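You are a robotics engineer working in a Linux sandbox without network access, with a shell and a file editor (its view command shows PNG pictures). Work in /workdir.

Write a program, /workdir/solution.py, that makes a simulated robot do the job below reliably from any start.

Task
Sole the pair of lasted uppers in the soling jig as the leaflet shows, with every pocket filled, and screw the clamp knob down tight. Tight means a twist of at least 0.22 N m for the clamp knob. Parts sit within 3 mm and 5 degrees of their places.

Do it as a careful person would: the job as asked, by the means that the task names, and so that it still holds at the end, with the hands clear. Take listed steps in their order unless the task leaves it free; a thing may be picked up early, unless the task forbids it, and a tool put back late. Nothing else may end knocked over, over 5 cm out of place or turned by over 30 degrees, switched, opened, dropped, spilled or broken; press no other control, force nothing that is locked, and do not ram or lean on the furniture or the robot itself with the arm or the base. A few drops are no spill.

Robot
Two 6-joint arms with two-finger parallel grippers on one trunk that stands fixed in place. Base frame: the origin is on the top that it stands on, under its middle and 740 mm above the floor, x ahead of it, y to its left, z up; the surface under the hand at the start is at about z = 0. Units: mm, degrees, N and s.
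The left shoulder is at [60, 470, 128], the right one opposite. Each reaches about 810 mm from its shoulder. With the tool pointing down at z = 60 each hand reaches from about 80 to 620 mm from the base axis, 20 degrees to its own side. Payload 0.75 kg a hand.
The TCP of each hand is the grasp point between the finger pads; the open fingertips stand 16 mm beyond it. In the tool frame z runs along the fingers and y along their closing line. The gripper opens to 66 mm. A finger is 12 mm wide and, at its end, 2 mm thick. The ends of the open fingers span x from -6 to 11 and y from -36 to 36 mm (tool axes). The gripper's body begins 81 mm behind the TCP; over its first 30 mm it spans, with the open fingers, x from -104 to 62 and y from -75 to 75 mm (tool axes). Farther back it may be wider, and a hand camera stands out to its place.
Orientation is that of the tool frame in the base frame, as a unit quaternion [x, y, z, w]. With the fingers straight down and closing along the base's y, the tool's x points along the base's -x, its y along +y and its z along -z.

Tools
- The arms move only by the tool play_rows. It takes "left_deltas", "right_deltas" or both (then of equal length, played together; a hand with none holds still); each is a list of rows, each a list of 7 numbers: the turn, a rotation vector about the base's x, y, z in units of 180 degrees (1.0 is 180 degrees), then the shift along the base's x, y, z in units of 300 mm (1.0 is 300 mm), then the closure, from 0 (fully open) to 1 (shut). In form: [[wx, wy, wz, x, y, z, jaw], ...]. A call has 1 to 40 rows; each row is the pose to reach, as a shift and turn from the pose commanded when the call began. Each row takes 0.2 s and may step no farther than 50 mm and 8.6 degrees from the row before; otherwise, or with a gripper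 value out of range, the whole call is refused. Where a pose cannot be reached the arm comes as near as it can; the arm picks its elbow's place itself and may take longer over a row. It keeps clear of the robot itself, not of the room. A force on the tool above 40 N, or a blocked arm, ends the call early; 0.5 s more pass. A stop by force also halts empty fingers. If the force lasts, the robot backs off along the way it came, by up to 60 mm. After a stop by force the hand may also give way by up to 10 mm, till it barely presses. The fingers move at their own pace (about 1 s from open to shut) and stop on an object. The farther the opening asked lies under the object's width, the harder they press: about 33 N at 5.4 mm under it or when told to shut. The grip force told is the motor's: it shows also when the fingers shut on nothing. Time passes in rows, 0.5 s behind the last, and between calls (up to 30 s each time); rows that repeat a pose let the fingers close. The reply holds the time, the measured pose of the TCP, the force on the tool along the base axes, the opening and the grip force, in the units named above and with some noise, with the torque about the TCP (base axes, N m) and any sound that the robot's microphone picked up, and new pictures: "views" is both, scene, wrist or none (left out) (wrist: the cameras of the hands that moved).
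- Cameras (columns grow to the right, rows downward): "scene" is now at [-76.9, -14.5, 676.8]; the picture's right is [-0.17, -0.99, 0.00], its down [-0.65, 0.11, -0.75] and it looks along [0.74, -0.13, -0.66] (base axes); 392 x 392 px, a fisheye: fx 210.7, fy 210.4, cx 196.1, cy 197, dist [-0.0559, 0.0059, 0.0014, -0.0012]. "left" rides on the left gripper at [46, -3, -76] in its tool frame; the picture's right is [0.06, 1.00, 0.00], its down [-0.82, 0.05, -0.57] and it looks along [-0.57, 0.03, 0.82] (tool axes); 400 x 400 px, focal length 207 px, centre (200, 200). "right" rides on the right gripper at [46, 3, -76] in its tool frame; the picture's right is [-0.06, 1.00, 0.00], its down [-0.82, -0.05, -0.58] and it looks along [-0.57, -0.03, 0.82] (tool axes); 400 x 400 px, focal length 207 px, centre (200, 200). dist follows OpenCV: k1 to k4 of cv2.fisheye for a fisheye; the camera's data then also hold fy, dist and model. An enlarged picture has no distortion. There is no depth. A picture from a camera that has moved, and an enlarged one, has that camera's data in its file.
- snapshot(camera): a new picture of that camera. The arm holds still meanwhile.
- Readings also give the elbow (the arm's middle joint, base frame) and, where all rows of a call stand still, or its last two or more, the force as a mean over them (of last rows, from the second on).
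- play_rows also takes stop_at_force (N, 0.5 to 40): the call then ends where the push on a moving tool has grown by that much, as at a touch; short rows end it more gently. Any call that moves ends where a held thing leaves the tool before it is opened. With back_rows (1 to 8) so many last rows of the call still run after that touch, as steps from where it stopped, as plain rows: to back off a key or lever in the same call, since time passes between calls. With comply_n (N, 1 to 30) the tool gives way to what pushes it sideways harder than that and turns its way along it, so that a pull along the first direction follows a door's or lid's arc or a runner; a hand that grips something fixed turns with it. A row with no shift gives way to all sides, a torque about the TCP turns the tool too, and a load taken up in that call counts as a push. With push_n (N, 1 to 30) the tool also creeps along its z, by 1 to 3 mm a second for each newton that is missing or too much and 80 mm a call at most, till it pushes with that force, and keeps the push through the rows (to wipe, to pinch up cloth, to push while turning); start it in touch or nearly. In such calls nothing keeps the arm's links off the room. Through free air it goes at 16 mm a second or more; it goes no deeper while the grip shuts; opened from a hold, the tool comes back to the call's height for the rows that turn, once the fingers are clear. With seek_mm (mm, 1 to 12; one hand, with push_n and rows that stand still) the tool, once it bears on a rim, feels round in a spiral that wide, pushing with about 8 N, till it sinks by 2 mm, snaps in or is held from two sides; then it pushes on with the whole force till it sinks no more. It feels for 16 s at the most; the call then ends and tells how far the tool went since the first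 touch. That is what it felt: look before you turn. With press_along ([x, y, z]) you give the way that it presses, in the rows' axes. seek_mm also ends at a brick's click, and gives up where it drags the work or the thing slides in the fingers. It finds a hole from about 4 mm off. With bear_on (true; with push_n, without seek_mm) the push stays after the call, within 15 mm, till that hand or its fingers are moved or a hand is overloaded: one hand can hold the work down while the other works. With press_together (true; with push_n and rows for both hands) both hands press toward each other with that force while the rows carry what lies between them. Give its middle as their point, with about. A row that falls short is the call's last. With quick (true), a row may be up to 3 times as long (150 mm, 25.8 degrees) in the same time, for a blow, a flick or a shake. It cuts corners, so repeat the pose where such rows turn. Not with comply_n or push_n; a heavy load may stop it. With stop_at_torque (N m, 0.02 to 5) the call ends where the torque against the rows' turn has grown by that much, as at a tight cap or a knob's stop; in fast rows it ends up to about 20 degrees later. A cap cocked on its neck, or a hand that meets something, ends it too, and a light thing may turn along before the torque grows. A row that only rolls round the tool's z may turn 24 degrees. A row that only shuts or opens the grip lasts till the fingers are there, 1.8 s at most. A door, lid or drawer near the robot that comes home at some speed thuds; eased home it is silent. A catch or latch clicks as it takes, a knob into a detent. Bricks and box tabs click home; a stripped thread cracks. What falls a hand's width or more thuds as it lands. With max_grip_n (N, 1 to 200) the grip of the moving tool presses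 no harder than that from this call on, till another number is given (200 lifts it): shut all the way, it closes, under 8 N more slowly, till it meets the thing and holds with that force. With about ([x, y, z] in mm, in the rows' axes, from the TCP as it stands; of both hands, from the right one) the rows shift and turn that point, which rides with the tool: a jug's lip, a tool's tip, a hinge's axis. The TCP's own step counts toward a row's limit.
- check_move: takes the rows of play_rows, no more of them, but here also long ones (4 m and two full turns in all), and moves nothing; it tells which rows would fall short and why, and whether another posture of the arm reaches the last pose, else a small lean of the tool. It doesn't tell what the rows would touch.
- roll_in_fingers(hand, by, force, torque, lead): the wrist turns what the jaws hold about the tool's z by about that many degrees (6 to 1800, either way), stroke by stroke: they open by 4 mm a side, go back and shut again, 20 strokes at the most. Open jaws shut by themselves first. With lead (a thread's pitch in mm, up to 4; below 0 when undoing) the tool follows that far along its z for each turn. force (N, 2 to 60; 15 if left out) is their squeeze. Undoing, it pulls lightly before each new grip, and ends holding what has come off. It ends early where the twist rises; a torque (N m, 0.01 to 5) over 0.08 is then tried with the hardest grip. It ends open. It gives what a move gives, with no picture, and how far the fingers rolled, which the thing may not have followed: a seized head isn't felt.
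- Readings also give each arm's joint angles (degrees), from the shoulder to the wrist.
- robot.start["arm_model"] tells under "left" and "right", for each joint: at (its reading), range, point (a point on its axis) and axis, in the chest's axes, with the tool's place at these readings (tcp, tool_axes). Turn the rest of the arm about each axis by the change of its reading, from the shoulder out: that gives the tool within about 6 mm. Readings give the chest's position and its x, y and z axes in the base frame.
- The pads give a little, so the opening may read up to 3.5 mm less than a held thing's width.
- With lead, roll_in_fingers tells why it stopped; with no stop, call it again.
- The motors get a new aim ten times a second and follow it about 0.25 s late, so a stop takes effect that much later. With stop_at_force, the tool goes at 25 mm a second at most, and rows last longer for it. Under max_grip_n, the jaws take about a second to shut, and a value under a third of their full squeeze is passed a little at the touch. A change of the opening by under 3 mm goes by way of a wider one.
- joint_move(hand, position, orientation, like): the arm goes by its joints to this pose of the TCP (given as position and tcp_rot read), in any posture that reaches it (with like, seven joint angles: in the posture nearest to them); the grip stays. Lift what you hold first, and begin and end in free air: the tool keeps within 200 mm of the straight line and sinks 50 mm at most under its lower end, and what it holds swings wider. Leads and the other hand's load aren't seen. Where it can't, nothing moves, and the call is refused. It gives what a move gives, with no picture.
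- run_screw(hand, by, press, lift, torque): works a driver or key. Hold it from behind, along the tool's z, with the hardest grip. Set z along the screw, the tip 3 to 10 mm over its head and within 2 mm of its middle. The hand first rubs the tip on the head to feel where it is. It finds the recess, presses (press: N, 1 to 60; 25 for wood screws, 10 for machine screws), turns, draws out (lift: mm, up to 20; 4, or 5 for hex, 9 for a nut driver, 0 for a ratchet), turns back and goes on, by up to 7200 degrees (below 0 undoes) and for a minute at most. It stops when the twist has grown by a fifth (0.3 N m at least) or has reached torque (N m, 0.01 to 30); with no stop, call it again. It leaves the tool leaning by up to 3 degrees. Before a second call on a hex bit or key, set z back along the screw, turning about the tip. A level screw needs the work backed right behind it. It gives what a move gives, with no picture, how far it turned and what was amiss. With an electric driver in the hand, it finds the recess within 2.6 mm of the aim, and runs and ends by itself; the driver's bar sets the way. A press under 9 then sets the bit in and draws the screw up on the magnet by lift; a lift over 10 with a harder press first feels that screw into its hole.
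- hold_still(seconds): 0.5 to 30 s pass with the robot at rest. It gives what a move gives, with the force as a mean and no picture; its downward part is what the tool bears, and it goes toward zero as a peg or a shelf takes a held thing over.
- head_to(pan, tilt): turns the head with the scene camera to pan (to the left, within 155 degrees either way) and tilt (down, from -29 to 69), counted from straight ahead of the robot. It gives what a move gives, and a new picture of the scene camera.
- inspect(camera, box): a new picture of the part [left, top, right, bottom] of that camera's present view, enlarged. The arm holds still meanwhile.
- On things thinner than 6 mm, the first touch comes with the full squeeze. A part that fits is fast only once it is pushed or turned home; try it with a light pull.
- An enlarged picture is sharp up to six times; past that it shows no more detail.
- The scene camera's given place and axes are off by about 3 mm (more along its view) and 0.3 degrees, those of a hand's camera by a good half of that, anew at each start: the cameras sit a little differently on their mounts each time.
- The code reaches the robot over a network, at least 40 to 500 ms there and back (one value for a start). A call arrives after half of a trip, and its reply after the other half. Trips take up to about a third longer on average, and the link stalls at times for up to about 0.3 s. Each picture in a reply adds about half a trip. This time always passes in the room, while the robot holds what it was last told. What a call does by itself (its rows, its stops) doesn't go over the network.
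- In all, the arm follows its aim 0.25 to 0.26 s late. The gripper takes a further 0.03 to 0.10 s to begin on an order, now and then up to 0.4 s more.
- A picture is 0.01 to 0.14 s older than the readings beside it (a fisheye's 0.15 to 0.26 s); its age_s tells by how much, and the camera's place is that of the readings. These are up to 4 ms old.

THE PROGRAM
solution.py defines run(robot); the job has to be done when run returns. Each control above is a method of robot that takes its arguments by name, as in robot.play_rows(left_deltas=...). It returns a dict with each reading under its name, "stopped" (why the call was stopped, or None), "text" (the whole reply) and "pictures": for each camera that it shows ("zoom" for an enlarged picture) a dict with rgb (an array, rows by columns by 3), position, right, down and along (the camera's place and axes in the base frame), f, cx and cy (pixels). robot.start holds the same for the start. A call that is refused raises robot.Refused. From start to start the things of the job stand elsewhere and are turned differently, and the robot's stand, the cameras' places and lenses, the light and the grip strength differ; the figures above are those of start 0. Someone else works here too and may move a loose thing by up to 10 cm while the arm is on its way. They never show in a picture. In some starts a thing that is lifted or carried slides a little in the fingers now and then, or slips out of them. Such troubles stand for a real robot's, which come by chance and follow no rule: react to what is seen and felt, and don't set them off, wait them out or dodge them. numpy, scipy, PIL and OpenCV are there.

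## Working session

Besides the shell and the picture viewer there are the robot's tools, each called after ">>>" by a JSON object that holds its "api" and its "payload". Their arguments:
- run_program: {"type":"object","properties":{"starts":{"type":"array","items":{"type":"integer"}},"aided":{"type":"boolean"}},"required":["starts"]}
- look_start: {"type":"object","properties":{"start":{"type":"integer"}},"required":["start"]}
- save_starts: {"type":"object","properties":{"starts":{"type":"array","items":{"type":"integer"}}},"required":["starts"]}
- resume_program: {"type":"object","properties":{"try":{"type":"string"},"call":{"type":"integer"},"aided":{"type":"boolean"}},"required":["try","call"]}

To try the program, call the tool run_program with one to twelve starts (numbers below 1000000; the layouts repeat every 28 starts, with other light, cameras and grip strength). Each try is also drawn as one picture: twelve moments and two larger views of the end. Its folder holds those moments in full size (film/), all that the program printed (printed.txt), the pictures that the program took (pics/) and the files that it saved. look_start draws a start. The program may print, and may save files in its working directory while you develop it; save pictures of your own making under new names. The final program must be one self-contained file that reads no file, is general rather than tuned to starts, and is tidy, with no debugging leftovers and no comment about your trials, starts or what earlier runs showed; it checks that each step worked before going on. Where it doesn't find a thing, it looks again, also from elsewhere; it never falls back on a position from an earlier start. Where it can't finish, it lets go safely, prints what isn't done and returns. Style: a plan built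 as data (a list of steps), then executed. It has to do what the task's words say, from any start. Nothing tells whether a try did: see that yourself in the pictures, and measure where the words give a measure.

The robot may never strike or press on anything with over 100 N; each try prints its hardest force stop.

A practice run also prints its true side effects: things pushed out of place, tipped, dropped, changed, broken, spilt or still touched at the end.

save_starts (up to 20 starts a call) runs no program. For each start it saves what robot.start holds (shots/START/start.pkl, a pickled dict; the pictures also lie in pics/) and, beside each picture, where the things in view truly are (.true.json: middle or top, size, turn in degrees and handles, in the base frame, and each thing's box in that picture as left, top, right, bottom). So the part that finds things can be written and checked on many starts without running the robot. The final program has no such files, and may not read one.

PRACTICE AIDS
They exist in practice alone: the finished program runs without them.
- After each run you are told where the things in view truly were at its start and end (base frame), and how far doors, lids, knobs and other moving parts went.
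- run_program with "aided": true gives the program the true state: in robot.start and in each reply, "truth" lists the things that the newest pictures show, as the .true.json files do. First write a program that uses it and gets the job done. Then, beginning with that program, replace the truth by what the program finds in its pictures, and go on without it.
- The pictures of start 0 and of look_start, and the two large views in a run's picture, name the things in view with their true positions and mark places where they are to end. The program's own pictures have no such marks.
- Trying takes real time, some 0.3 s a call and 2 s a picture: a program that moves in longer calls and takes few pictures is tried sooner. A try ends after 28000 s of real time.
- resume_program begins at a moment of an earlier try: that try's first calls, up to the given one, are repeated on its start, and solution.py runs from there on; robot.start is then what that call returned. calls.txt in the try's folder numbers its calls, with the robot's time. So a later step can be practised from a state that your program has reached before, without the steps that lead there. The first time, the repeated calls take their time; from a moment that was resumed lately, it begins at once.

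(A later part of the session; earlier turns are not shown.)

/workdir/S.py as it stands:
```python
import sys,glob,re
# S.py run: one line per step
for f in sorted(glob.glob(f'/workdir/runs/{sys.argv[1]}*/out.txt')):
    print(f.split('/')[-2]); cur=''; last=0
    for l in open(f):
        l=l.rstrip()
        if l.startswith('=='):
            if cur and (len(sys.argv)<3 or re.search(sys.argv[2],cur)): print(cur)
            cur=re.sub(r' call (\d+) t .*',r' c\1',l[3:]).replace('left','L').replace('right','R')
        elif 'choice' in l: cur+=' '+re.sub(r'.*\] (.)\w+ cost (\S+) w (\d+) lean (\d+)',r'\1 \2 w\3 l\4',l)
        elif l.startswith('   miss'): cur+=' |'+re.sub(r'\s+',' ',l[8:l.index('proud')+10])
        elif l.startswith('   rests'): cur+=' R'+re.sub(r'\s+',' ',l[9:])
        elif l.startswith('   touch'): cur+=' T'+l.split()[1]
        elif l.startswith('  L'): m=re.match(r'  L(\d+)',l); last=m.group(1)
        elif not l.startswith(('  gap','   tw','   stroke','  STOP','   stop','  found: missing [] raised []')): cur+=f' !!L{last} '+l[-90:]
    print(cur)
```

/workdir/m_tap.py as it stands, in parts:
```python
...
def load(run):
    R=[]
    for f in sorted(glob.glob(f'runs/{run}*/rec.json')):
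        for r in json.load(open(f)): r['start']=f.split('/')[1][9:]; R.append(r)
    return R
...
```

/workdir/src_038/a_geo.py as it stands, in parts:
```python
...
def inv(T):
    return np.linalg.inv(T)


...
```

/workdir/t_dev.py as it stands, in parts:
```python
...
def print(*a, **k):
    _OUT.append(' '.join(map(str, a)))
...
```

View /workdir/runs/040_start60/film.png

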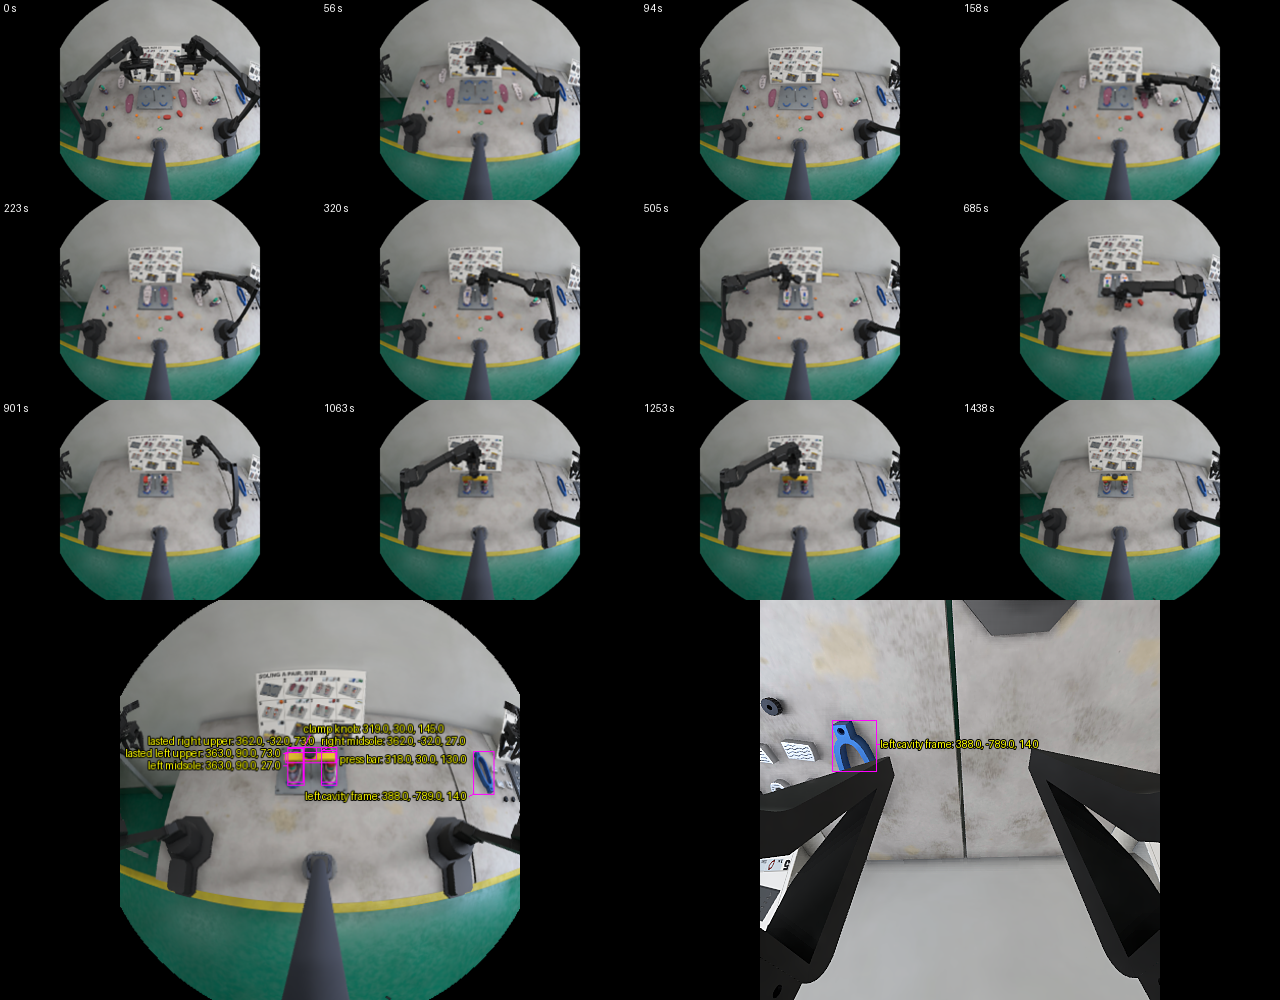

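```bash
cd /workdir; grep -n "== tightening" -A22 runs/040_start29/out.txt | cut -c1-260 | head -30; echo; sed -n 585,600p runs/040_start29/calls.txt | cut -c1-200; echo; grep -n "== press bar" -A14 runs/040_start31/out.txt | cut -c1-200 | head -75
```

```text
442:== tightening call 579 t 1368
443-  wrench right 0.0
444-  L265 amp knob 19:0.63/69 sur 11.2 arm [-0.8 -0.2  4. ] own [-0.4 -0.1  0.3  0.  -0.   0. ]
445-  L266 amp knob 19:0.63/69 sur 11.2 arm [-0.8 -0.2  4. ] own [-0.4 -0.1  0.3  0.  -0.   0. ]
446-  L267 amp knob 19:0.63/69 sur 11.2 arm [-0.8 -0.2  4. ] own [-0.4 -0.1  0.3  0.  -0.   0. ]
447-  L268 ress bar 18:0.70/204 sur 5.0 arm [-0.1 -0.2  0.2] own [-0.4 -0.   0.1 -0.  -0.  -0.2]
448-   bar -0.1 [-41.   -0.9 125.1]
449-  gap 0.0 -> 35.4 29.0N z 171.8 F [ 7.8  10.73  1.25]
450-  STOP play_rows stopped in row 6 (right hand): the held thing left the tool; the commanded pose is now the measured one
451-   tw 35.4 lag 0.4 -0.01 gap 0.2
452-   tw 38.2 lag 0.6 0.06 gap 0.2
453-   tw 41.0 lag 0.8 0.06 gap 0.2
454-   tw 44.4 lag 0.4 0.01 gap 0.2
455-   tw 47.2 lag 0.6 0.05 gap 0.2
456-   tw 50.2 lag 0.6 -0.01 gap 0.2
457-   tw 53.0 lag 0.8 0.04 gap 0.2
458-   tw 56.4 lag 0.4 0.04 gap 0.2
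459-   tw 59.1 lag 0.7 0.00 gap 0.2
460-   tw 62.3 lag 0.5 0.05 gap 0.2
461-   tw 65.5 lag 0.3 0.05 gap 0.2
462-   tw 68.3 lag 0.5 0.06 gap 0.2
463-   tw 71.2 lag 0.6 0.01 gap 0.2
464-   tw 74.3 lag 0.5 0.04 gap 0.2
--
516:== tightening call 659 t 1486
517-  wrench right 0.0
518-  L269 amp knob 19:0.58/67 sur 8.9 arm [ 0.6  0.7 -2. ] own [ 0.   0.1 -0.2  0.   0.  -0. ]
519-  L270 amp knob 19:0.58/67 sur 8.8 arm [ 0.6  0.7 -2. ] own [ 0.   0.1 -0.2  0.   0.  -0. ]
520-  L271 amp knob 19:0.58/67 sur 8.8 arm [ 0.6  0.7 -2. ] own [ 0.   0.1 -0.2  0.   0.  -0. ]
521-  L272 ress bar 18:0.62/206 sur 2.9 arm [ 0.1  0.1 -0.3] own [-0.1  0.2  0.  -0.   0.   0. ]

585 1402.5 s play_rows
586 1403.6 s play_rows
587 1405.9 s play_rows
588 1407.0 s play_rows
589 1408.1 s play_rows
590 1409.2 s play_rows
591 1410.5 s play_rows
592 1411.6 s play_rows
593 1412.8 s play_rows
594 1413.9 s play_rows
595 1415.0 s play_rows
596 1416.1 s play_rows
597 1417.2 s play_rows
598 1418.3 s play_rows
599 1419.5 s play_rows
600 1420.7 s play_rows

315:== press bar call 410 t 977
316-  choice press bar 18 [ 671. -332.] right cost 8.6 w 28 lean 15 RELAY
317-  L185 ress bar 18:0.56/220 sur 0.5 arm [-0.  -0.1  0.2] own [ 0.7  0.   0.   0.  -0.  -0.4]
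318-  L186 ress bar 18:0.56/220 sur 0.5 arm [-0.  -0.1  0.2] own [ 0.7  0.   0.   0.  -0.  -0.4]
319-  L187 ress bar 18:0.56/220 sur 0.5 arm [-0.  -0.1  0.2] own [ 0.7  0.   0.   0.  -0.  -0.4]
320-  L188 ress bar 18:0.58/267 sur 2.6 arm [ 0.  -0.3  1.1] own [ 0.6  0.1  0.2  0.  -0.   0.4]
321-  L189 ress bar 18:0.61/269 sur 4.0 arm [ 0.1 -0.6  1.7] own [ 0.8  0.3  0.2  0.  -0.   0.4]
322-  L190 ress bar 18:0.61/269 sur 4.0 arm [ 0.1 -0.6  1.7] own [ 0.8  0.3  0.2  0.  -0.   0.4]
323-  gap 0.0 -> 0.1 17.4N z 26.4 F [4.12 1.15 7.55]
324-press bar: the fingers did not close on the press bar
325-  gap 8.1 -> 8.0 0.0N z 26.5 F [-7.82 -1.79 -1.09]
326-  found: missing [] raised []
327:== press bar call 428 t 1009
328-  L191 ress bar 18:0.85/209 sur 0.4 arm [ 0.1  0.1 -0. ] own [ 0.1 -1.3 -0.9 -1.1  0.1 -0.2]
329-  L192 ress bar 18:0.55/222 sur 1.2 arm [-0.2  0.3 -0. ] own [-0.1 -0.3 -0.1 -0.5  0.   0.1]
330-  L193 ress bar 18:0.55/222 sur 1.2 arm [-0.2  0.3 -0. ] own [-0.1 -0.3 -0.1 -0.5  0.   0.1]
331-  L194 ress bar 18:0.55/222 sur 1.2 arm [-0.2  0.3 -0. ] own [-0.1 -0.3 -0.1 -0.5  0.   0.1]
332-  L195 ress bar 18:0.92/214 sur 2.1 arm [-0.5  0.2 -0.1] own [ 0.2  0.4 -0.3  1.8 -0.1  0.1]
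333-  examined press bar 18 [ 687.6 -331.2    0. ] 90 tilt 0.0 [1.   1.   0.1  0.05 0.05 1.  ]
334-  choice press bar 18 [ 688. -331.] right cost 9.7 w 28 lean 16 RELAY
335-  L196 ress bar 18:0.62/245 sur 1.1 arm [-0.1 -0.1  0.5] own [ 0.3  0.3  0.  -0.   0.  -0. ]
336-  L197 ress bar 18:0.62/245 sur 1.1 arm [-0.1 -0.1  0.5] own [ 0.3  0.3  0.  -0.   0.  -0. ]
337-  L198 ress bar 18:0.62/245 sur 1.1 arm [-0.1 -0.1  0.5] own [ 0.3  0.3  0.  -0.   0.  -0. ]
338-  L199 ress bar 18:0.81/295 sur 1.2 arm [-0.1 -0.1  0.4] own [ 0.6 -0.1  0.   0.   0.  -0. ]
339-  gap 0.0 -> 28.2 22.1N z 22.3 F [-4.18 -0.3   3.85]
340-  STOP play_rows stopped in row 4 (right hand): the held thing left the tool; the commanded pose is now the measured one
341-press bar: the move ended early: stopped in row 4 (right hand): the held thing left the tool; the commanded pose is now the measured one
--
344:== press bar call 453 t 1051
345-  L200 ress bar 18:0.64/220 sur 2.0 arm [ 0.2 -0.3  0.4] own [-0.6  0.6  2.3  3.8  3.4 -0.8]
346-  L201 ress bar 18:0.64/220 sur 2.0 arm [ 0.2 -0.3  0.4] own [-0.6  0.6  2.3  3.8  3.4 -0.8]
347-  L202 ress bar 18:0.64/220 sur 2.0 arm [ 0.2 -0.3  0.4] own [-0.6  0.6  2.3  3.8  3.4 -0.8]
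348-  L203 ress bar 18:0.88/216 sur 3.3 arm [-0.5  0.   0.1] own [ 0.5  0.3 -1.9  2.2 -2.   0.2]
349-  examined press bar 18 [ 696.4 -332.4    0. ] 91 tilt 0.0 [1.   1.   0.1  0.05 0.05 1.  ]
350-  choice press bar 18 [ 696. -332.] right cost 21.2 w 28 lean 16 RELAY
351-  L204 ress bar 18:0.68/231 sur 1.0 arm [-0.1 -0.2  0.3] own [ 0.1 -1.8  0.   0.  -0.   0.4]
352-  L205 ress bar 18:0.68/231 sur 1.0 arm [-0.1 -0.2  0.3] own [ 0.1 -1.8  0.   0.  -0.   0.4]
353-  L206 ress bar 18:0.68/231 sur 1.0 arm [-0.1 -0.2  0.3] own [ 0.1 -1.8  0.   0.  -0.   0.4]
354-  L207 ress bar 18:0.71/285 sur 2.8 arm [-0.1 -0.3  1. ] own [ 1.6  0.1  0.1  0.  -0.   0.1]
355-  L208 ress bar 18:0.71/283 sur 3.0 arm [-0.1 -0.3  1. ] own [ 1.6  0.1  0.1  0.  -0.   0.2]
356-  L209 ress bar 18:0.71/283 sur 3.0 arm [-0.1 -0.3  1. ] own [ 1.6  0.1  0.1  0.  -0.   0.2]
357-  gap 0.0 -> 0.1 17.9N z 26.7 F [-14.34  -1.94   3.67]
358-press bar: the fingers did not close on the press bar
--
361:== press bar call 474 t 1091
362-  L210 ress bar 18:0.62/220 sur 1.6 arm [0.1 0.3 0.2] own [-0.8 -0.2  1.5  4.8  1.2 -0.6]
363-  L211 ress bar 18:0.62/220 sur 1.6 arm [0.1 0.3 0.2] own [-0.8 -0.2  1.5  4.8  1.2 -0.6]
364-  L212 ress bar 18:0.62/220 sur 1.6 arm [0.1 0.3 0.2] own [-0.8 -0.2  1.5  4.8  1.2 -0.6]
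365-  examined press bar 18 [ 715.7 -335.6    0. ] 89 tilt 0.0 [1.   1.   0.1  0.05 0.05 1.  ]
366-  L213 ress bar 18:0.79/206 sur 1.6 arm [-0.5 -0.1 -0.4] own [ 1.4  1.3 -0.1  0.  -0.   0.5]
367-press bar: no grip fitted the press bar where it lay
368-  found: missing [] raised []
369:== press bar call 494 t 1137
370-  L214 ress bar 18:0.85/218 sur 0.6 arm [ 0. -0. -0.] own [-0.1 -0.6 -0.6 -2.6 -2.   0.6]
371-  L215 ress bar 18:0.55/213 sur 2.1 arm [ 0.1 -0.1 -0. ] own [ 0.2 -0.   0.2 -0.7  1.4 -0.5]
372-  L216 ress bar 18:0.55/213 sur 2.1 arm [ 0.1 -0.1 -0. ] own [ 0.2 -0.   0.2 -0.7  1.4 -0.5]
373-  L217 ress bar 18:0.55/213 sur 2.1 arm [ 0.1 -0.1 -0. ] own [ 0.2 -0.   0.2 -0.7  1.4 -0.5]
374-  L218 ress bar 18:0.83/220 sur 1.9 arm [-0.3  0.1 -0.4] own [-0.1 -0.1 -0.6  0.   0.3 -0.1]
375-  examined press bar 18 [ 619.9 -333.7    0. ] 90 tilt 0.0 [1.   1.   0.1  0.05 0.05 1.  ]
376-  choice press bar 18 [ 620. -334.] right cost 3.8 w 28 lean 6 
377-  L219 ress bar 18:0.43/238 sur 1.3 arm [-0.1 -0.   0.5] own [ 0.5 -0.1  0.1  0.   0.  -0.4]
378-  L220 ress bar 18:0.43/238 sur 1.3 arm [-0.1 -0.   0.5] own [ 0.5 -0.1  0.1  0.   0.  -0.4]
379-  L221 ress bar 18:0.43/238 sur 1.3 arm [-0.1 -0.   0.5] own [ 0.5 -0.1  0.1  0.   0.  -0.4]
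380-  L222 ress bar 18:0.60/298 sur 2.9 arm [-0.1 -0.   1. ] own [ 0.9  0.1  0.2  0.  -0.   0.4]
381-  L223 ress bar 18:0.60/298 sur 2.9 arm [-0.1 -0.   1. ] own [ 0.9  0.1  0.2  0.  -0.   0.4]
382-  L224 ress bar 18:0.60/298 sur 2.9 arm [-0.1 -0.   1. ] own [ 0.9  0.1  0.2  0.  -0.   0.4]
383-  gap 0.0 -> 27.4 22.3N z 16.9 F [-13.56  -2.97   1.55]
```

```bash
cd /workdir; cat mont.py; sed -n 428,441p runs/040_start29/out.txt | cut -c1-200;  sed -n 505,535p runs/040_start29/out.txt | cut -c1-200
```

```text
import sys, cv2, numpy as np
# usage: mont.py out cols scale files...
out, cols, sc = sys.argv[1], int(sys.argv[2]), float(sys.argv[3])
ims=[cv2.imread(f) for f in sys.argv[4:]]
S=int(400*sc)
o=[]
for f,im in zip(sys.argv[4:],ims):
    h,w=im.shape[:2]; k=S/max(h,w)
    t=cv2.resize(im,(int(w*k),int(h*k)),interpolation=cv2.INTER_CUBIC if k>1 else cv2.INTER_AREA)
    c=np.zeros((S,S,3),np.uint8); c[:t.shape[0],:t.shape[1]]=t
    cv2.putText(c,f.split('/')[-1][:-4],(3,12),0,0.45,(0,255,255),1)
    o.append(c)
while len(o)%cols: o.append(np.zeros((S,S,3),np.uint8))
cv2.imwrite(out,np.vstack([np.hstack(o[i:i+cols]) for i in range(0,len(o),cols)]))
  gap 0.0 -> 34.9 28.2N z 22.9 F [-3.74 -8.41  2.76]
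  L255 amp knob 19:0.68/79 jig:0.71/181 sur 1.9 arm [0.2 0.4 0. ] own [ 0.  -0.   0.7  0.  -0.1  0. ]
  L256 amp knob 19:0.68/79 jig:0.71/181 sur 1.9 arm [0.2 0.4 0. ] own [ 0.  -0.   0.7  0.  -0.1  0. ]
  L257 amp knob 19:0.68/79 jig:0.71/181 sur 1.9 arm [0.2 0.4 0. ] own [ 0.  -0.   0.7  0.  -0.1  0. ]
  L258 amp knob 19:0.63/79 jig:0.75/183 sur 1.4 arm [-0.  -0.  -0.1] own [-0.1  0.1  0.1  0.  -0.1  0. ]
  L259 amp knob 19:0.63/79 jig:0.75/183 sur 1.4 arm [-0.  -0.  -0.1] own [-0.1  0.1  0.1  0.  -0.1 -0. ]
  L260 amp knob 19:0.63/79 jig:0.75/183 sur 1.4 arm [-0.  -0.  -0.1] own [-0.1  0.1  0.1  0.  -0.1 -0. ]
  L261 amp knob 19:0.61/78 jig:0.74/179 sur 1.8 arm [-0.1 -0.1 -0. ] own [-0.3  0.1  0.4 -0.  -0.   0. ]
  L262 amp knob 19:0.61/79 jig:0.74/179 sur 1.8 arm [-0.1 -0.1 -0. ] own [-0.3  0.1  0.4 -0.  -0.   0. ]
  L263 amp knob 19:0.61/79 jig:0.74/179 sur 1.8 arm [-0.1 -0.1 -0. ] own [-0.3  0.1  0.4 -0.  -0.   0. ]
   miss [ 0.6 -0.3  2.3  0.  -0.9  0.2] proud 2.5 stop 1.6 [-4.3 -5.4 -7.4] like 
  gap 40.5 -> 41.0 0.0N z 173.4 F [5.22 7.82 1.76]
  L264 amp knob 19:0.73/45 sur 1.9 arm [-0.2 -0.1 -0.2] own [-0.  -0.1  0.1  0.4  0.1 -0.1]
   rests [-0.  -0.1  0.1  0.4  0.1 -0.1] 0.2
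   tw 197.6 lag 0.2 0.01 gap 0.2
   tw 200.6 lag 0.2 0.01 gap 0.2
   tw 203.6 lag 0.2 0.03 gap 0.2
   tw 206.6 lag 0.2 0.12 gap 0.2
   tw 209.4 lag 0.4 -0.00 gap 0.2
   tw 212.6 lag 0.2 0.01 gap 0.2
   stroke 213 0.01 [-0.4 -0.4 29.5] 145.0
  gap 47.5 -> 47.9 0.0N z 182.0 F [-1.84 -2.06  0.25]
  SHORT ['right hand out of reach, approached as far as the arm can: row 1 (row 1: the arm is stretched; short by 11.0 mm and 0.0 degrees)']
tightening: the move ended early: the arm fell short
  found: missing [] raised []
== tightening call 659 t 1486
  wrench right 0.0
  L269 amp knob 19:0.58/67 sur 8.9 arm [ 0.6  0.7 -2. ] own [ 0.   0.1 -0.2  0.   0.  -0. ]
  L270 amp knob 19:0.58/67 sur 8.8 arm [ 0.6  0.7 -2. ] own [ 0.   0.1 -0.2  0.   0.  -0. ]
  L271 amp knob 19:0.58/67 sur 8.8 arm [ 0.6  0.7 -2. ] own [ 0.   0.1 -0.2  0.   0.  -0. ]
  L272 ress bar 18:0.62/206 sur 2.9 arm [ 0.1  0.1 -0.3] own [-0.1  0.2  0.  -0.   0.   0. ]
   bar -0.0 [-41.3  -1.1 125.2]
  gap 0.0 -> 34.9 28.9N z 166.7 F [ 0.09 -0.99  7.39]
   stroke 299 0.06 [ 1.1 -0.1 21.5] 144.2
  gap 47.5 -> 47.8 0.1N z 165.2 F [5.97 6.81 6.64]
  L273 amp knob 19:0.60/72 sur 3.6 arm [ 0.1 -0.  -0.6] own [ 0.1  0.  -0.1 -0.   0.   0. ]
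  L274 amp knob 19:0.59/72 sur 3.6 arm [ 0.1 -0.  -0.6] own [ 0.1  0.  -0.1 -0.   0.   0. ]
  L275 amp knob 19:0.59/72 sur 3.6 arm [ 0.1 -0.  -0.6] own [ 0.1  0.  -0.1 -0.   0.   0. ]
  L276 ress bar 18:0.70/204 sur 1.8 arm [-0.1  0.  -0.1] own [ 0.2 -0.1 -0.   0.   0.   0. ]
   bar 0.0 [-41.2  -0.7 125.1]
  gap 0.0 -> 35.0 28.8N z 166.7 F [ 0.79  0.81 -6.05]
   stroke 299 0.07 [ 1.1 -0.5 22.8] 143.2
  gap 47.5 -> 48.0 0.0N z 170.0 F [ -6.97 -10.06 -11.61]
  L277 amp knob 19:0.62/72 sur 1.9 arm [-0.   0.2  0. ] own [0.1 0.  0.1 0.  0.  0. ]
  L278 amp knob 19:0.62/72 sur 1.9 arm [-0.1  0.2 -0. ] own [ 0.  -0.   0.2  0.   0.   0. ]
```

```bash
cd /workdir; d=runs/040_start29; python mont.py /tmp/m.png 2 1.5 $d/L264.jpg $d/L265.jpg $d/L268.jpg $d/L269.jpg; sed -n 578,586p $d/calls.txt; grep -h "gap 0.0 -> 3[45]" runs/040_start*/out.txt | awk '$7>150{printf "%s ", $7}' | fold -w 200
```

```text
578 1368.0 s play_rows
579 1368.2 s snapshot
580 1375.7 s play_rows
581 1375.8 s snapshot
582 1384.0 s snapshot
583 1399.8 s play_rows
584 1401.2 s play_rows
585 1402.5 s play_rows
586 1403.6 s play_rows
171.8 166.7 166.7 167.7 167.9 165.3 165.0 165.4 162.4 171.3 169.2 168.6 167.9 167.8 166.8 164.6 163.8 169.4 169.4 167.2 167.6 166.1 165.8 164.8 165.7 171.2 170.6 169.4 168.5 167.0 165.9 165.6 162.8 16
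8.9 171.5 168.3 169.9 168.3 167.9 168.0 166.1 165.1 163.4 163.8 168.4 168.9 168.0 168.4 165.8 165.9 163.8 163.5 169.6 169.9 168.9 168.3 167.4 165.4 166.3 165.1 171.1 169.5 167.3 166.8 165.7 164.4 162.
9 162.5 167.1 166.8 167.2 167.0 164.0 162.5 162.5 159.9 170.2 168.3 167.3 165.5 164.7 164.6 164.1 164.5 168.9 170.2 169.2 167.9 167.1 166.7 165.8 164.4 162.2 169.7 169.4 166.6 167.3 166.7 163.4 162.3 
163.0 
```

View /tmp/m.png

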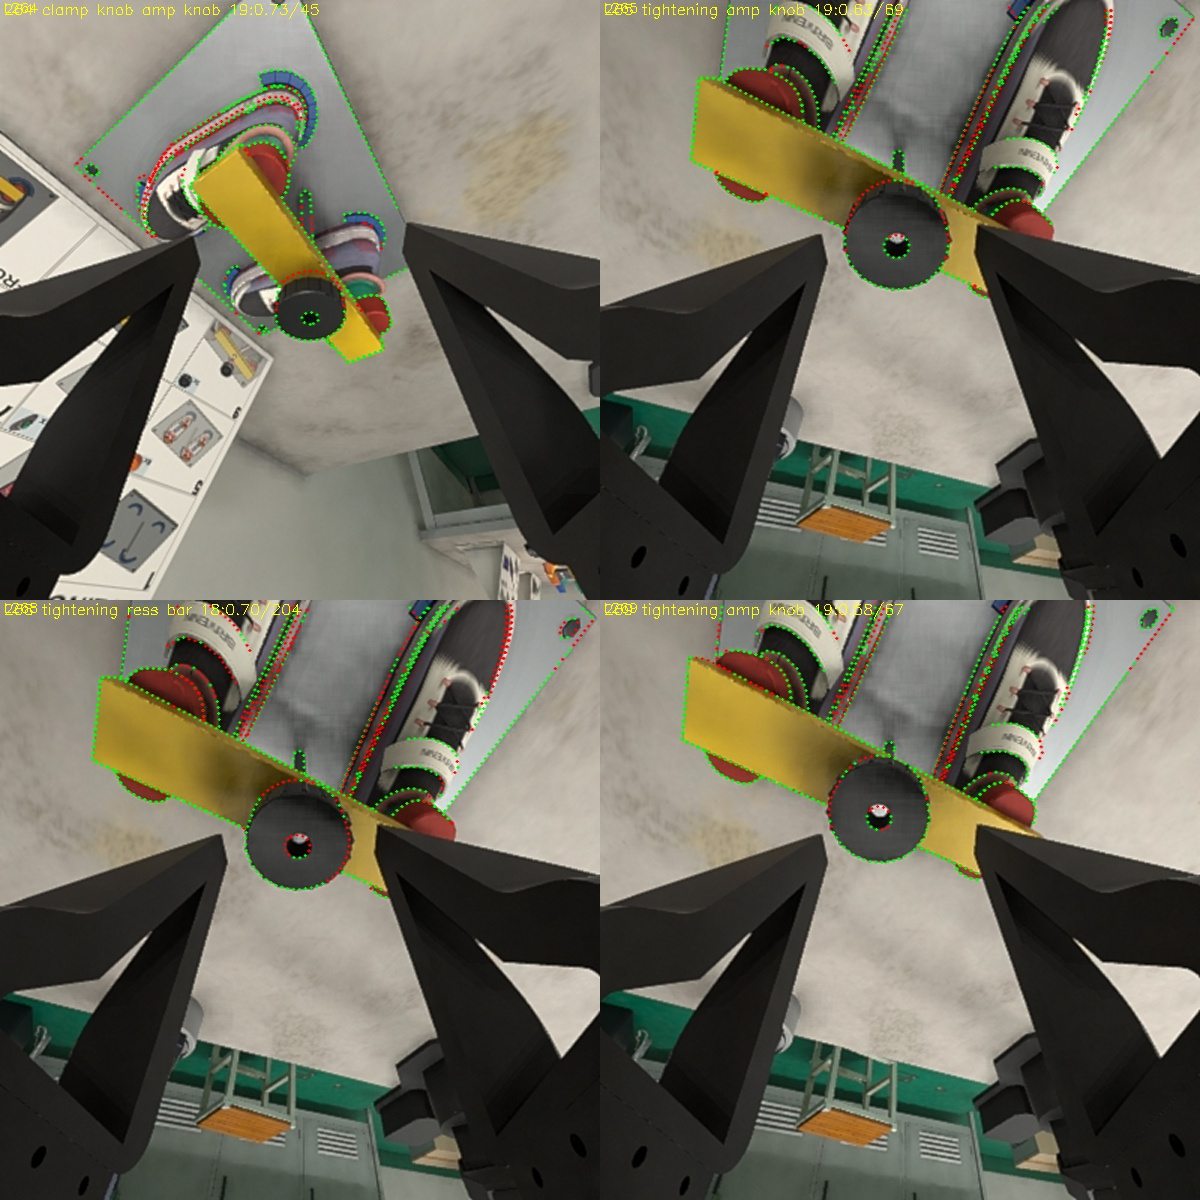

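```bash
cd /workdir; grep -n "== left inner pad" -A13 runs/040_start29/out.txt | cut -c1-170 | head -36; echo; grep -n "== right outer pad" -A8 runs/040_start30/out.txt | cut -c1-270 | head -9;  grep -n "== left midsole" -A9 runs/040_start41/out.txt | cut -c1-270 | head -12; grep -n "== right inner pad" -A48 runs/040_start30/out.txt | grep -v "  L[0-9]" | cut -c1-200
```

```text
222:== left inner pad call 324 t 736
223-  choice cushion pad 13 [508. 118.] left cost 7.9 w 18 lean 20 
224-  L130 hion pad 13:0.64/46 sur 2.7 arm [0.7 0.7 0.1] own [-0.3 -0.2  0.  -0.  -0.  -1.8]
225-  L131 hion pad 13:0.64/46 sur 2.7 arm [0.7 0.7 0.1] own [-0.3 -0.2  0.  -0.  -0.  -1.8]
226-  L132 hion pad 13:0.64/46 sur 2.7 arm [0.7 0.7 0.1] own [-0.3 -0.2  0.  -0.  -0.  -1.8]
227-  L133 hion pad 13:0.73/56 sur 1.0 arm [-0.   0.2 -0.1] own [ 0.1 -0.2 -0.  -0.  -0.   1. ]
228-  gap 0.0 -> 0.0 22.9N z 26.8 F [ 3.47 -1.51  5.91]
229-left inner pad: the fingers did not close on the cushion pad
230-  gap 8.0 -> 8.0 0.1N z 27.2 F [ 1.73 -0.49  1.14]
231-  found: missing [] raised []
232:== left inner pad call 341 t 759
233-  L134 hion pad 13:0.67/34 sur 1.6 arm [-0.   0.2 -0.3] own [ 0.4  0.4 -0.7  0.1 -0.7 -0.2]
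234-  L135 hion pad 13:0.67/34 sur 1.6 arm [-0.   0.2 -0.3] own [ 0.4  0.4 -0.7  0.1 -0.7 -0.2]
235-  L136 hion pad 13:0.67/34 sur 1.6 arm [-0.   0.2 -0.3] own [ 0.4  0.4 -0.7  0.1 -0.7 -0.2]
236-  L137 hion pad 13:0.63/34 sur 1.4 arm [ 0.1 -0.2  0.5] own [-0.5  0.3  1.6  1.5 -0.8 -0.2]
237-  L138 hion pad 13:0.63/34 sur 1.4 arm [ 0.1 -0.2  0.5] own [-0.5  0.3  1.6  1.5 -0.8 -0.2]
238-  L139 hion pad 13:0.63/34 sur 1.4 arm [ 0.1 -0.2  0.5] own [-0.5  0.3  1.6  1.5 -0.8 -0.2]
239-  L140 hion pad 13:0.58/34 sur 0.8 arm [-0.   0.2 -0. ] own [-0.1 -0.   0.2 -0.1  0.9  0.6]
240-  L141 hion pad 13:0.58/34 sur 0.8 arm [-0.   0.2 -0. ] own [-0.1 -0.   0.2 -0.1  0.9  0.6]
241-  L142 hion pad 13:0.58/34 sur 0.8 arm [-0.   0.2 -0. ] own [-0.1 -0.   0.2 -0.1  0.9  0.6]
242-  examined cushion pad 13 [509.  115.9   0. ] -2 tilt 0.0 [1.   1.   0.1  0.05 0.05 1.  ]
243-  choice cushion pad 13 [509. 116.] left cost 8.6 w 18 lean 12 
244-  L143 hion pad 13:0.72/42 sur 3.0 arm [-1.   0.9 -0.2] own [ 0.2 -0.1 -0.   0.  -0.  -0.2]
245-  L144 hion pad 13:0.82/46 sur 2.2 arm [ 0.7 -0.2  0.2] own [-0.1  0.  -0.   0.  -0.  -0.1]
--
250:== left inner pad call 363 t 806
251-  L145 hion pad 13:0.75/34 sur 0.9 arm [-0.   0.1 -0.2] own [ 0.1  0.3 -0.6 -1.7 -0.2 -0.5]
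252-  L146 hion pad 13:0.74/34 sur 1.6 arm [ 0.1 -0.3  0.4] own [-0.4  0.4  1.7  2.3 -2.8 -0.4]
253-  L147 hion pad 13:0.70/34 sur 1.4 arm [0.2 0.4 0.2] own [-0.   0.  -0.1  0.4  0.1 -0.3]
254-  L148 hion pad 13:0.70/34 sur 1.4 arm [0.2 0.4 0.2] own [-0.   0.  -0.1  0.4  0.1 -0.3]
255-  L149 hion pad 13:0.70/34 sur 1.4 arm [0.2 0.4 0.2] own [-0.   0.  -0.1  0.4  0.1 -0.3]
256-  examined cushion pad 13 [520.1 116.9   0. ] -5 tilt 0.0 [1.   1.   0.1  0.05 0.05 1.  ]
257-  choice cushion pad 13 [520. 117.] left cost 6.4 w 18 lean 6 
258-  L150 hion pad 13:0.81/38 sur 3.5 arm [-0.7 -0.9 -0.6] own [ 0.2 -0.7  0.   0.   0.   0.1]
259-  L151 hion pad 13:0.67/54 sur 4.5 arm [-0.1 -0.7  1.1] own [-0.4  0.  -0.  -0.   0.   0.9]
260-  L152 hion pad 13:0.67/54 sur 4.5 arm [-0.1 -0.7  1.1] own [-0.4  0.1 -0.  -0.   0.   0.9]

184:== right outer pad call 281 t 633
185-  choice cushion pad 12 [ 177. -425.] right cost 5.8 w 18 lean 12 
186-  L98 hion pad 12:0.94/36 sur 0.4 arm [0.  0.  0.2] own [ 0.4  1.1  0.  -0.   0.   0. ]
187-  L99 hion pad 12:0.93/56 sur 0.8 arm [ 0.1 -0.  -0.1] own [ 0.5  0.1 -0.  -0.  -0.  -5.1]
188-  SHORT ["right hand out of reach, approached as far as the arm can: row 2 (row 2: the arm would meet the robot's body; short by 4.0 mm and 2.0 degrees)"]
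189-right outer pad: the move ended early: the arm fell short
190-  found: missing [] raised []
191:== right outer pad call 297 t 649
192-  examined cushion pad 12 [ 177.  -425.2    0. ] 1 tilt 0.0 [1.   1.   0.1  0.05 0.05 1.  ]
53:== left midsole call 85 t 208
54-  choice left midsole 2 [145. 329.] left cost 4.9 w 58 lean 20 RELAY
55-  L34 t midsole 2:0.91/348 sur 1.7 arm [-1.2  0.5 -0.6] own [-4.2 -2.7  0.   0.  -0.   0. ]
56-  L35 t midsole 2:0.84/463 sur 1.7 arm [ 0.2  0.1 -0.7] own [-0.4 -0.4 -0.1  0.   0.   0.1]
57-  SHORT ["left hand out of reach, approached as far as the arm can: row 2 (row 2: the arm would meet the robot's body; short by 3.0 mm and 0.0 degrees)"]
58-left midsole: the move ended early: the arm fell short
59-  found: missing [] raised []
60:== left midsole call 188 t 269
61-  L36 t midsole 2:0.91/317 sur 0.7 arm [ 0.1 -0.2 -0. ] own [-1.  -1.9 -0.4  2.7 -0.2 -0. ]
62-  L37 t midsole 2:0.93/301 sur 3.6 arm [-0.3  0.8 -0.1] own [-0.5 -0.1  0.2 -2.6  0.2  0.1]
63-  L38 t midsole 2:0.88/320 sur 3.8 arm [-1.7 -0.4 -0.2] own [ 0.5 -0.4  0.1  0.6 -0.1 -0. ]
64-  examined left midsole 2 [144.8 332.3   0. ] -150 tilt 0.0 [1.   1.   0.1  0.05 0.05 1.  ]
206:== right inner pad call 320 t 712
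207-  choice cushion pad 12 [ 177. -425.] right cost 4.8 w 18 lean 12 
210-  SHORT ["right hand out of reach, approached as far as the arm can: row 3 (row 3: the arm would meet the robot's body; short by 3.0 mm and 0.0 degrees)"]
211-right inner pad: the move ended early: the arm fell short
212-  found: missing [] raised []
213:== right inner pad call 337 t 729
214-  examined cushion pad 12 [ 176.9 -425.3    0. ] -4 tilt 0.0 [1.   1.   0.1  0.05 0.05 1.  ]
215-  choice cushion pad 12 [ 177. -425.] right cost 5.5 w 18 lean 20 
218-  gap 0.0 -> 16.3 32.5N z 19.6 F [2.14 0.8  5.02]
224-   miss [ 0.  -1.1  7.8 -0.   0.4  0.2] proud 0.7 stop 7.1 [-1.5 -1.6  4.9] like 0.78
231-   miss [ 0.5 -0.6  8.9  0.1  0.2 -0.1] proud 1.1 stop 7.8 [ 0.5 -0.4  3.5] like 0.66
236-   miss [ 0.2 -0.5  9.6 -0.2  0.3 -0.2] proud 1.8 stop 7.8 [-1.3  0.9  4.9] like 0.56
241-   miss [ 0.  -0.7  8.7  0.2  0.3  0. ] proud 0.9 stop 7.9 [4.1 1.8 4.8] like 0.62
248-   miss [ 0.2 -0.6  8.8 -0.1  0.3  0.4] proud 0.6 stop 8.3 [-5.1 -3.3  3.1] like 0.61
253-   miss [-0.1  0.1  8.6  0.   0.3  0. ] proud 0.5 stop 8.1 [-1.1 -0.7  6.4] like 0.64
258-   miss [ 0.2 -0.4  8.3 -0.1  0.3 -0. ] proud 0.2 stop 8.1 [-1.1 -0.6  5. ] like 0.63
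259-  gap 22.7 -> 22.3 0.5N z 48.9 F [1.89 1.55 5.84]
260-  gap 1.0 -> 0.3 24.1N z 62.2 F [ 0.73  0.18 -6.64]
261-   touch 0.1 [-0.8 -0.9  5. ]
```

```bash
cd /workdir; d=runs/040_start29; python mont.py /tmp/m.png 2 1.3 $d/L132.jpg $d/L133.jpg $d/L143.jpg $d/L144.jpg
```

```text
(no output)
```

View /tmp/m.png

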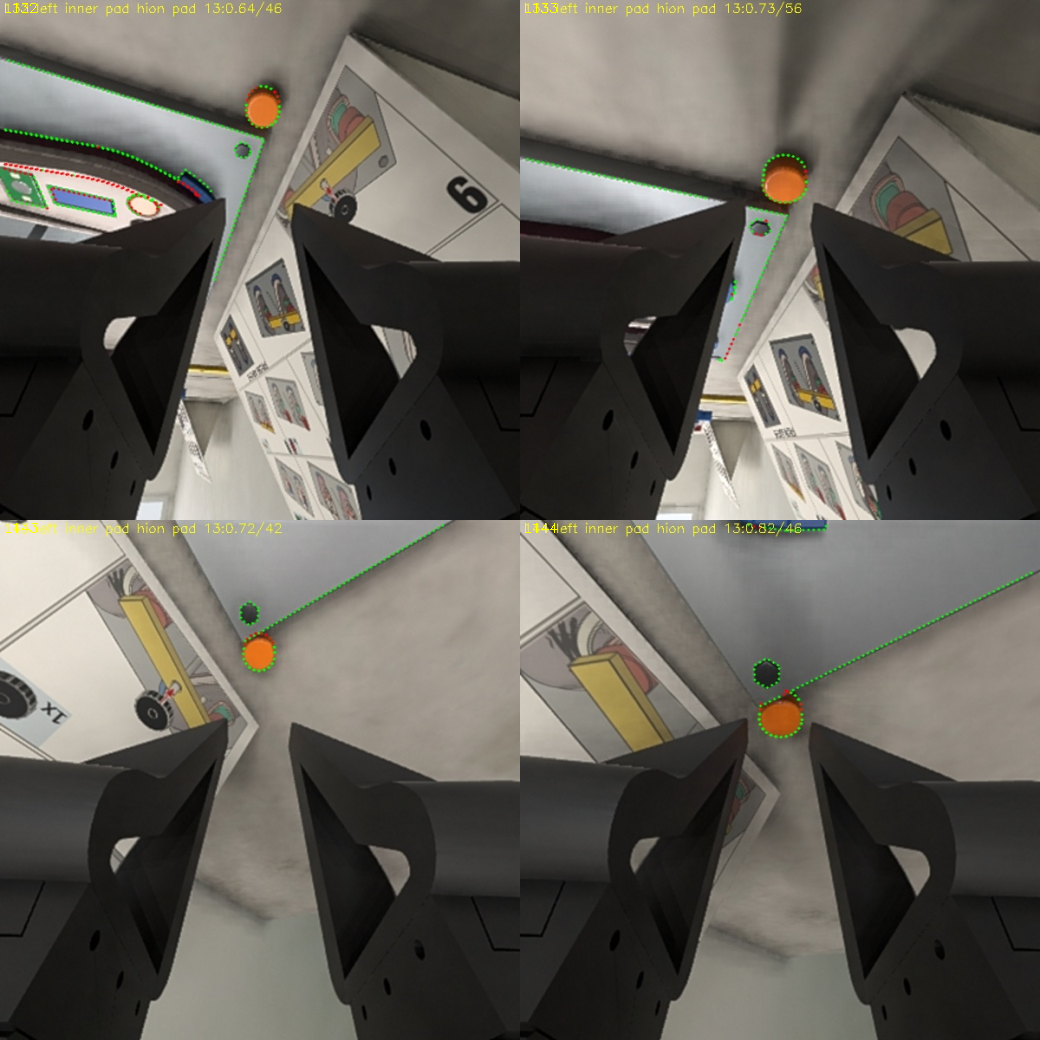

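```bash
cd /workdir; python S.py 040 'outsole|midsole|upper|cap' | grep -A9 "start60\|start44" | cut -c1-220; cat > m_drift.py <<'E'
import pickle,glob,sys,numpy as np
np.set_printoptions(precision=1,suppress=True,linewidth=200)
for d in sorted(glob.glob(f'runs/{sys.argv[1]}_*{sys.argv[2]}')):
    L=[e for e in pickle.load(open(d+'/log.pkl','rb')) if e['n']>0]
    last={}
    for e in L: last[e['step']]=e
    print(d)
    for s,e in last.items():
        J=np.linalg.inv(e['things']['jig'][1]); o=[]
        for n in ('left outsole 0','left midsole 2','lasted left upper 14','right outsole 1','right midsole 3','lasted right upper 15','press cap 16','press cap 17'):
            T=J@e['things'][n][1]
            if T[2,3]>8 and abs(T[0,3])<60: o.append('%5.1f %5.1f %4.1f'%(T[0,3],T[1,3],(np.degrees(np.arctan2(T[1,0],T[0,0]))+90)%180-90))
            else: o.append(' '*16)
        print('%-18s'%s[:18],' |'.join(o))
E
python m_drift.py 040 60
```

```text
040_start44
L outsole c30 l 2.7 w56 l6 |[ 0.2 -0.5 0.3 -0.2 -0.1 -0.1] proud 0.6  R[ 0.2 -0.3 0.2 0.5 -0.2 -0.1] 0.6
R outsole c47 r 2.9 w56 l0 |[ 0.3 0.4 1.5 0.1 -1.4 -0.2] proud 3.4  |[ 0.2 0.3 0.1 0.4 -0.3 -0.2] proud 0.7  R[ 0.1 0.2 -0. -0.5 -0.6 -0.1] 0.8
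L midsole c68 l 2.8 w56 l6 |[ 0.2 0.9 -0.5 -0.5 0.9 0.2] proud 0.8  R[ 0.2 0.4 0.2 -0.1 0.5 -0.3] 0.9
R midsole c86 r 2.9 w56 l0 |[ 0.2 -0.5 0.8 0.3 -1.3 -0.3] proud 2.7  R[ 0.1 -0.3 1.4 0.8 -1.4 -0.3] 3.5
L upper c342 l 2.4 w18 l0 |[ 1. 1.2 -0.6 -0.6 -0.3 0.1] proud 0.1  R[ 0.7 0.1 -0.1 -1. -0.6 0.5] 1.0
R upper c361 r 2.6 w18 l0 |[ 0.9 -0.8 -0.2 -0.4 0. -0.1] proud -0.0 R[ 0.2 -0.1 -0.8 1.5 0.6 -0.5] 0.2
L cap c382 l 3.4 w28 l0 |[ 0.2 -1.6 -0.5 0.5 0.5 -0.1] proud -0.2 R[ 0.4 -1. -0.4 0.5 0.1 0. ] -0.3
R cap c403 r 3.5 w28 l0 |[-0.1 -0.3 4.4 -0.7 0.4 -0.2] proud 4.6  |[-0.7 -0.9 -0.3 -0.2 -0. -0. ] proud -0.2 R[ 0.3 0.1 -0.9 -0.2 -0.3 0.2] -0.8
checking the clamp c566 !!L263    tight 137.5 !!L264    bar 0.1 [-40.8  -0.7 125.1] !!L264 END calls 571 t 1646.1 real 2951
--
040_start60
L outsole c30 l 2.7 w56 l6 !!L14 left outsole: the left outsole is not where it should be
L outsole c44 !!L21   examined left outsole 0 [358.  210.6   0. ] 3 tilt 0.0 [1.   1.   0.1  0.05 0.05 1.  ] l 2.7 w56 l0 |[ 0.5 -0.4 -0.4 -0.2 -0.2 0.1] proud -0.0 R[ 0.4 -0.5 -0.3 -0.3 -0.3 0.1] 0.2
R outsole c66 r 2.8 w56 l0 |[ 0.3 0.5 0. 0. -0.2 0.2] proud 0.3  R[ 0.2 0.4 0. -0.4 -0.4 0.2] 0.6
L midsole c83 l 4.2 w56 l6 |[ 0.6 -1.1 1.6 -0.7 -1.9 0.2] proud 4.3  |[-0.8 -1. 0.9 -0.9 -1.5 0.3] proud 3.1  R[-0.4 -0.3 1.5 -1.1 -1.5 0.2] 3.8
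R midsole c104 r 2.8 w56 l6 |[ 0.2 0.2 -0.5 0.4 -0.1 -0.1] proud -0.1 R[-0.1 -0.2 -0. 0.2 -0. -0.1] 0.1
L upper c342 l 2.3 w18 l0 |[ 1.3 0.7 0.7 0.2 -0.3 0.8] proud 1.0  R[ 0.3 0.1 0.2 -0.8 0.2 0.8] 0.6
R upper c360 r 2.5 w18 l0 |[ 1. -0.4 0.3 0.3 -0.1 0.2] proud 0.6  R[ 0.8 -0.1 0.2 1. -0.4 0.5] 1.1
L cap c381 l 3.7 w28 l6 |[ 0.8 -0.3 -0.4 -0.5 -0.5 -0.6] proud -0.2 R[ 0.5 -0. 0.2 -0.3 0.2 -0.2] 0.3
R cap c400 r 3.4 w28 l0 |[ 0.1 0.5 0.5 -0.5 0.2 0.3] proud 0.6  R[ 0.3 0.4 -0.3 -0.3 -0.2 -0.1] -0.2
runs/040_start60
finding the things                  |                 |                 |                 |                 |                 |                 |                
left outsole         3.0  61.5  0.1 |                 |                 |                 |                 |                 |                 |                
right outsole        3.0  61.2 -0.0 |                 |                 |  2.8 -61.6  0.2 |                 |                 |                 |                
left midsole         2.7  61.1 -0.0 |  2.2  60.8  0.2 |                 |  2.7 -61.3  0.2 |                 |                 |                 |                
right midsole        2.6  61.0 -0.1 |  2.1  61.0  0.2 |                 |  2.7 -61.3  0.2 |  2.6 -61.5  0.0 |                 |                 |                
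left arch shank      3.2  61.1  0.2 |  3.2  61.5  0.1 |                 |  2.8 -61.1  0.3 |  3.0 -61.0  0.1 |                 |                 |                
right arch shank     3.2  61.1  0.1 |  3.1  61.4  0.1 |                 |  2.9 -61.1  0.0 |  2.9 -62.3  0.0 |                 |                 |                
left heel light      3.3  61.1  0.1 |  2.5  60.2  0.4 |                 |  2.9 -61.2  0.0 |  2.9 -62.3  0.0 |                 |                 |                
right heel light     3.3  61.1  0.1 |  2.5  60.2  0.4 |                 |  2.8 -61.3  0.1 |  1.1 -62.3 -0.2 |                 |                 |                
left heel pad        3.3  61.1  0.0 |  2.0  61.1  0.2 |                 |  2.7 -61.3  0.1 |  1.1 -62.3 -0.2 |                 |                 |                
left outer pad       3.4  61.1  0.0 |  3.0  61.7  0.5 |                 |  2.7 -61.3  0.1 |  1.1 -62.3 -0.2 |                 |                 |                
left inner pad       3.7  61.2 -0.0 |  2.8  59.8  0.1 |                 |  2.7 -61.2  0.1 |  1.1 -62.3 -0.2 |                 |                 |                
right heel pad       3.7  61.2 -0.0 |  2.8  59.8  0.1 |                 |  3.0 -61.3  0.2 |  0.7 -61.1 -0.4 |                 |                 |                
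right outer pad      3.7  61.2 -0.0 |  2.8  59.8  0.1 |                 |  3.0 -61.4  0.2 |  1.6 -62.3 -0.7 |                 |                 |                
right inner pad      3.7  61.2 -0.0 |  2.8  59.8  0.1 |                 |  3.0 -61.4  0.2 |  1.6 -63.7 -0.6 |                 |                 |                
left upper           3.6  61.2 -0.0 |  2.4  60.0  0.0 |  2.7  60.1  0.9 |  3.1 -61.4  0.2 |  1.5 -63.5 -0.7 |                 |                 |                
right upper          3.6  61.2 -0.0 |  2.6  59.9 -0.1 |  3.6  60.0  0.5 |  3.1 -61.4  0.2 |  1.9 -63.2 -0.8 |  2.8 -63.3 -0.3 |                 |                
left cap             3.6  61.2 -0.0 |  2.5  60.0 -0.2 |  3.5  60.7  0.2 |  3.1 -61.5  0.2 |  1.7 -63.2 -0.8 |  2.1 -64.0  0.1 |-39.6  59.7 -0.0 |                
right cap            3.6  61.2 -0.0 |  2.5  60.0 -0.2 |  3.8  60.6  0.1 |  3.1 -61.5  0.2 |  1.8 -63.2 -0.7 |  2.4 -64.6  0.3 |-39.2  59.7 -0.0 |-41.7 -64.1  0.2
press bar            3.6  61.2 -0.0 |  2.5  60.0 -0.2 |  3.8  60.6  0.2 |  3.1 -61.5  0.3 |  1.9 -63.1 -0.5 |  2.4 -64.6  0.4 |-39.4  59.8 -0.0 |-41.8 -63.9  0.2
clamp knob           3.6  61.2 -0.0 |  2.5  60.0 -0.2 |  3.8  60.6  0.2 |  3.1 -61.5  0.3 |  1.9 -63.0 -0.4 |  2.3 -64.6  0.5 |-39.4  59.7  0.0 |-41.9 -64.0  0.3
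tightening           3.6  61.1 -0.0 |  2.6  59.9 -0.2 |  3.6  60.7  0.3 |  3.2 -61.4  0.3 |  2.0 -62.8 -0.2 |  2.2 -64.6  0.5 |-39.4  59.8  0.1 |-41.8 -63.8  0.5
checking the clamp   3.6  61.1 -0.0 |  2.6  59.9 -0.2 |  3.6  60.7  0.3 |  3.2 -61.4  0.3 |  2.0 -62.8 -0.2 |  2.1 -64.6  0.5 |-39.4  59.8  0.0 |-41.8 -63.8  0.5
```

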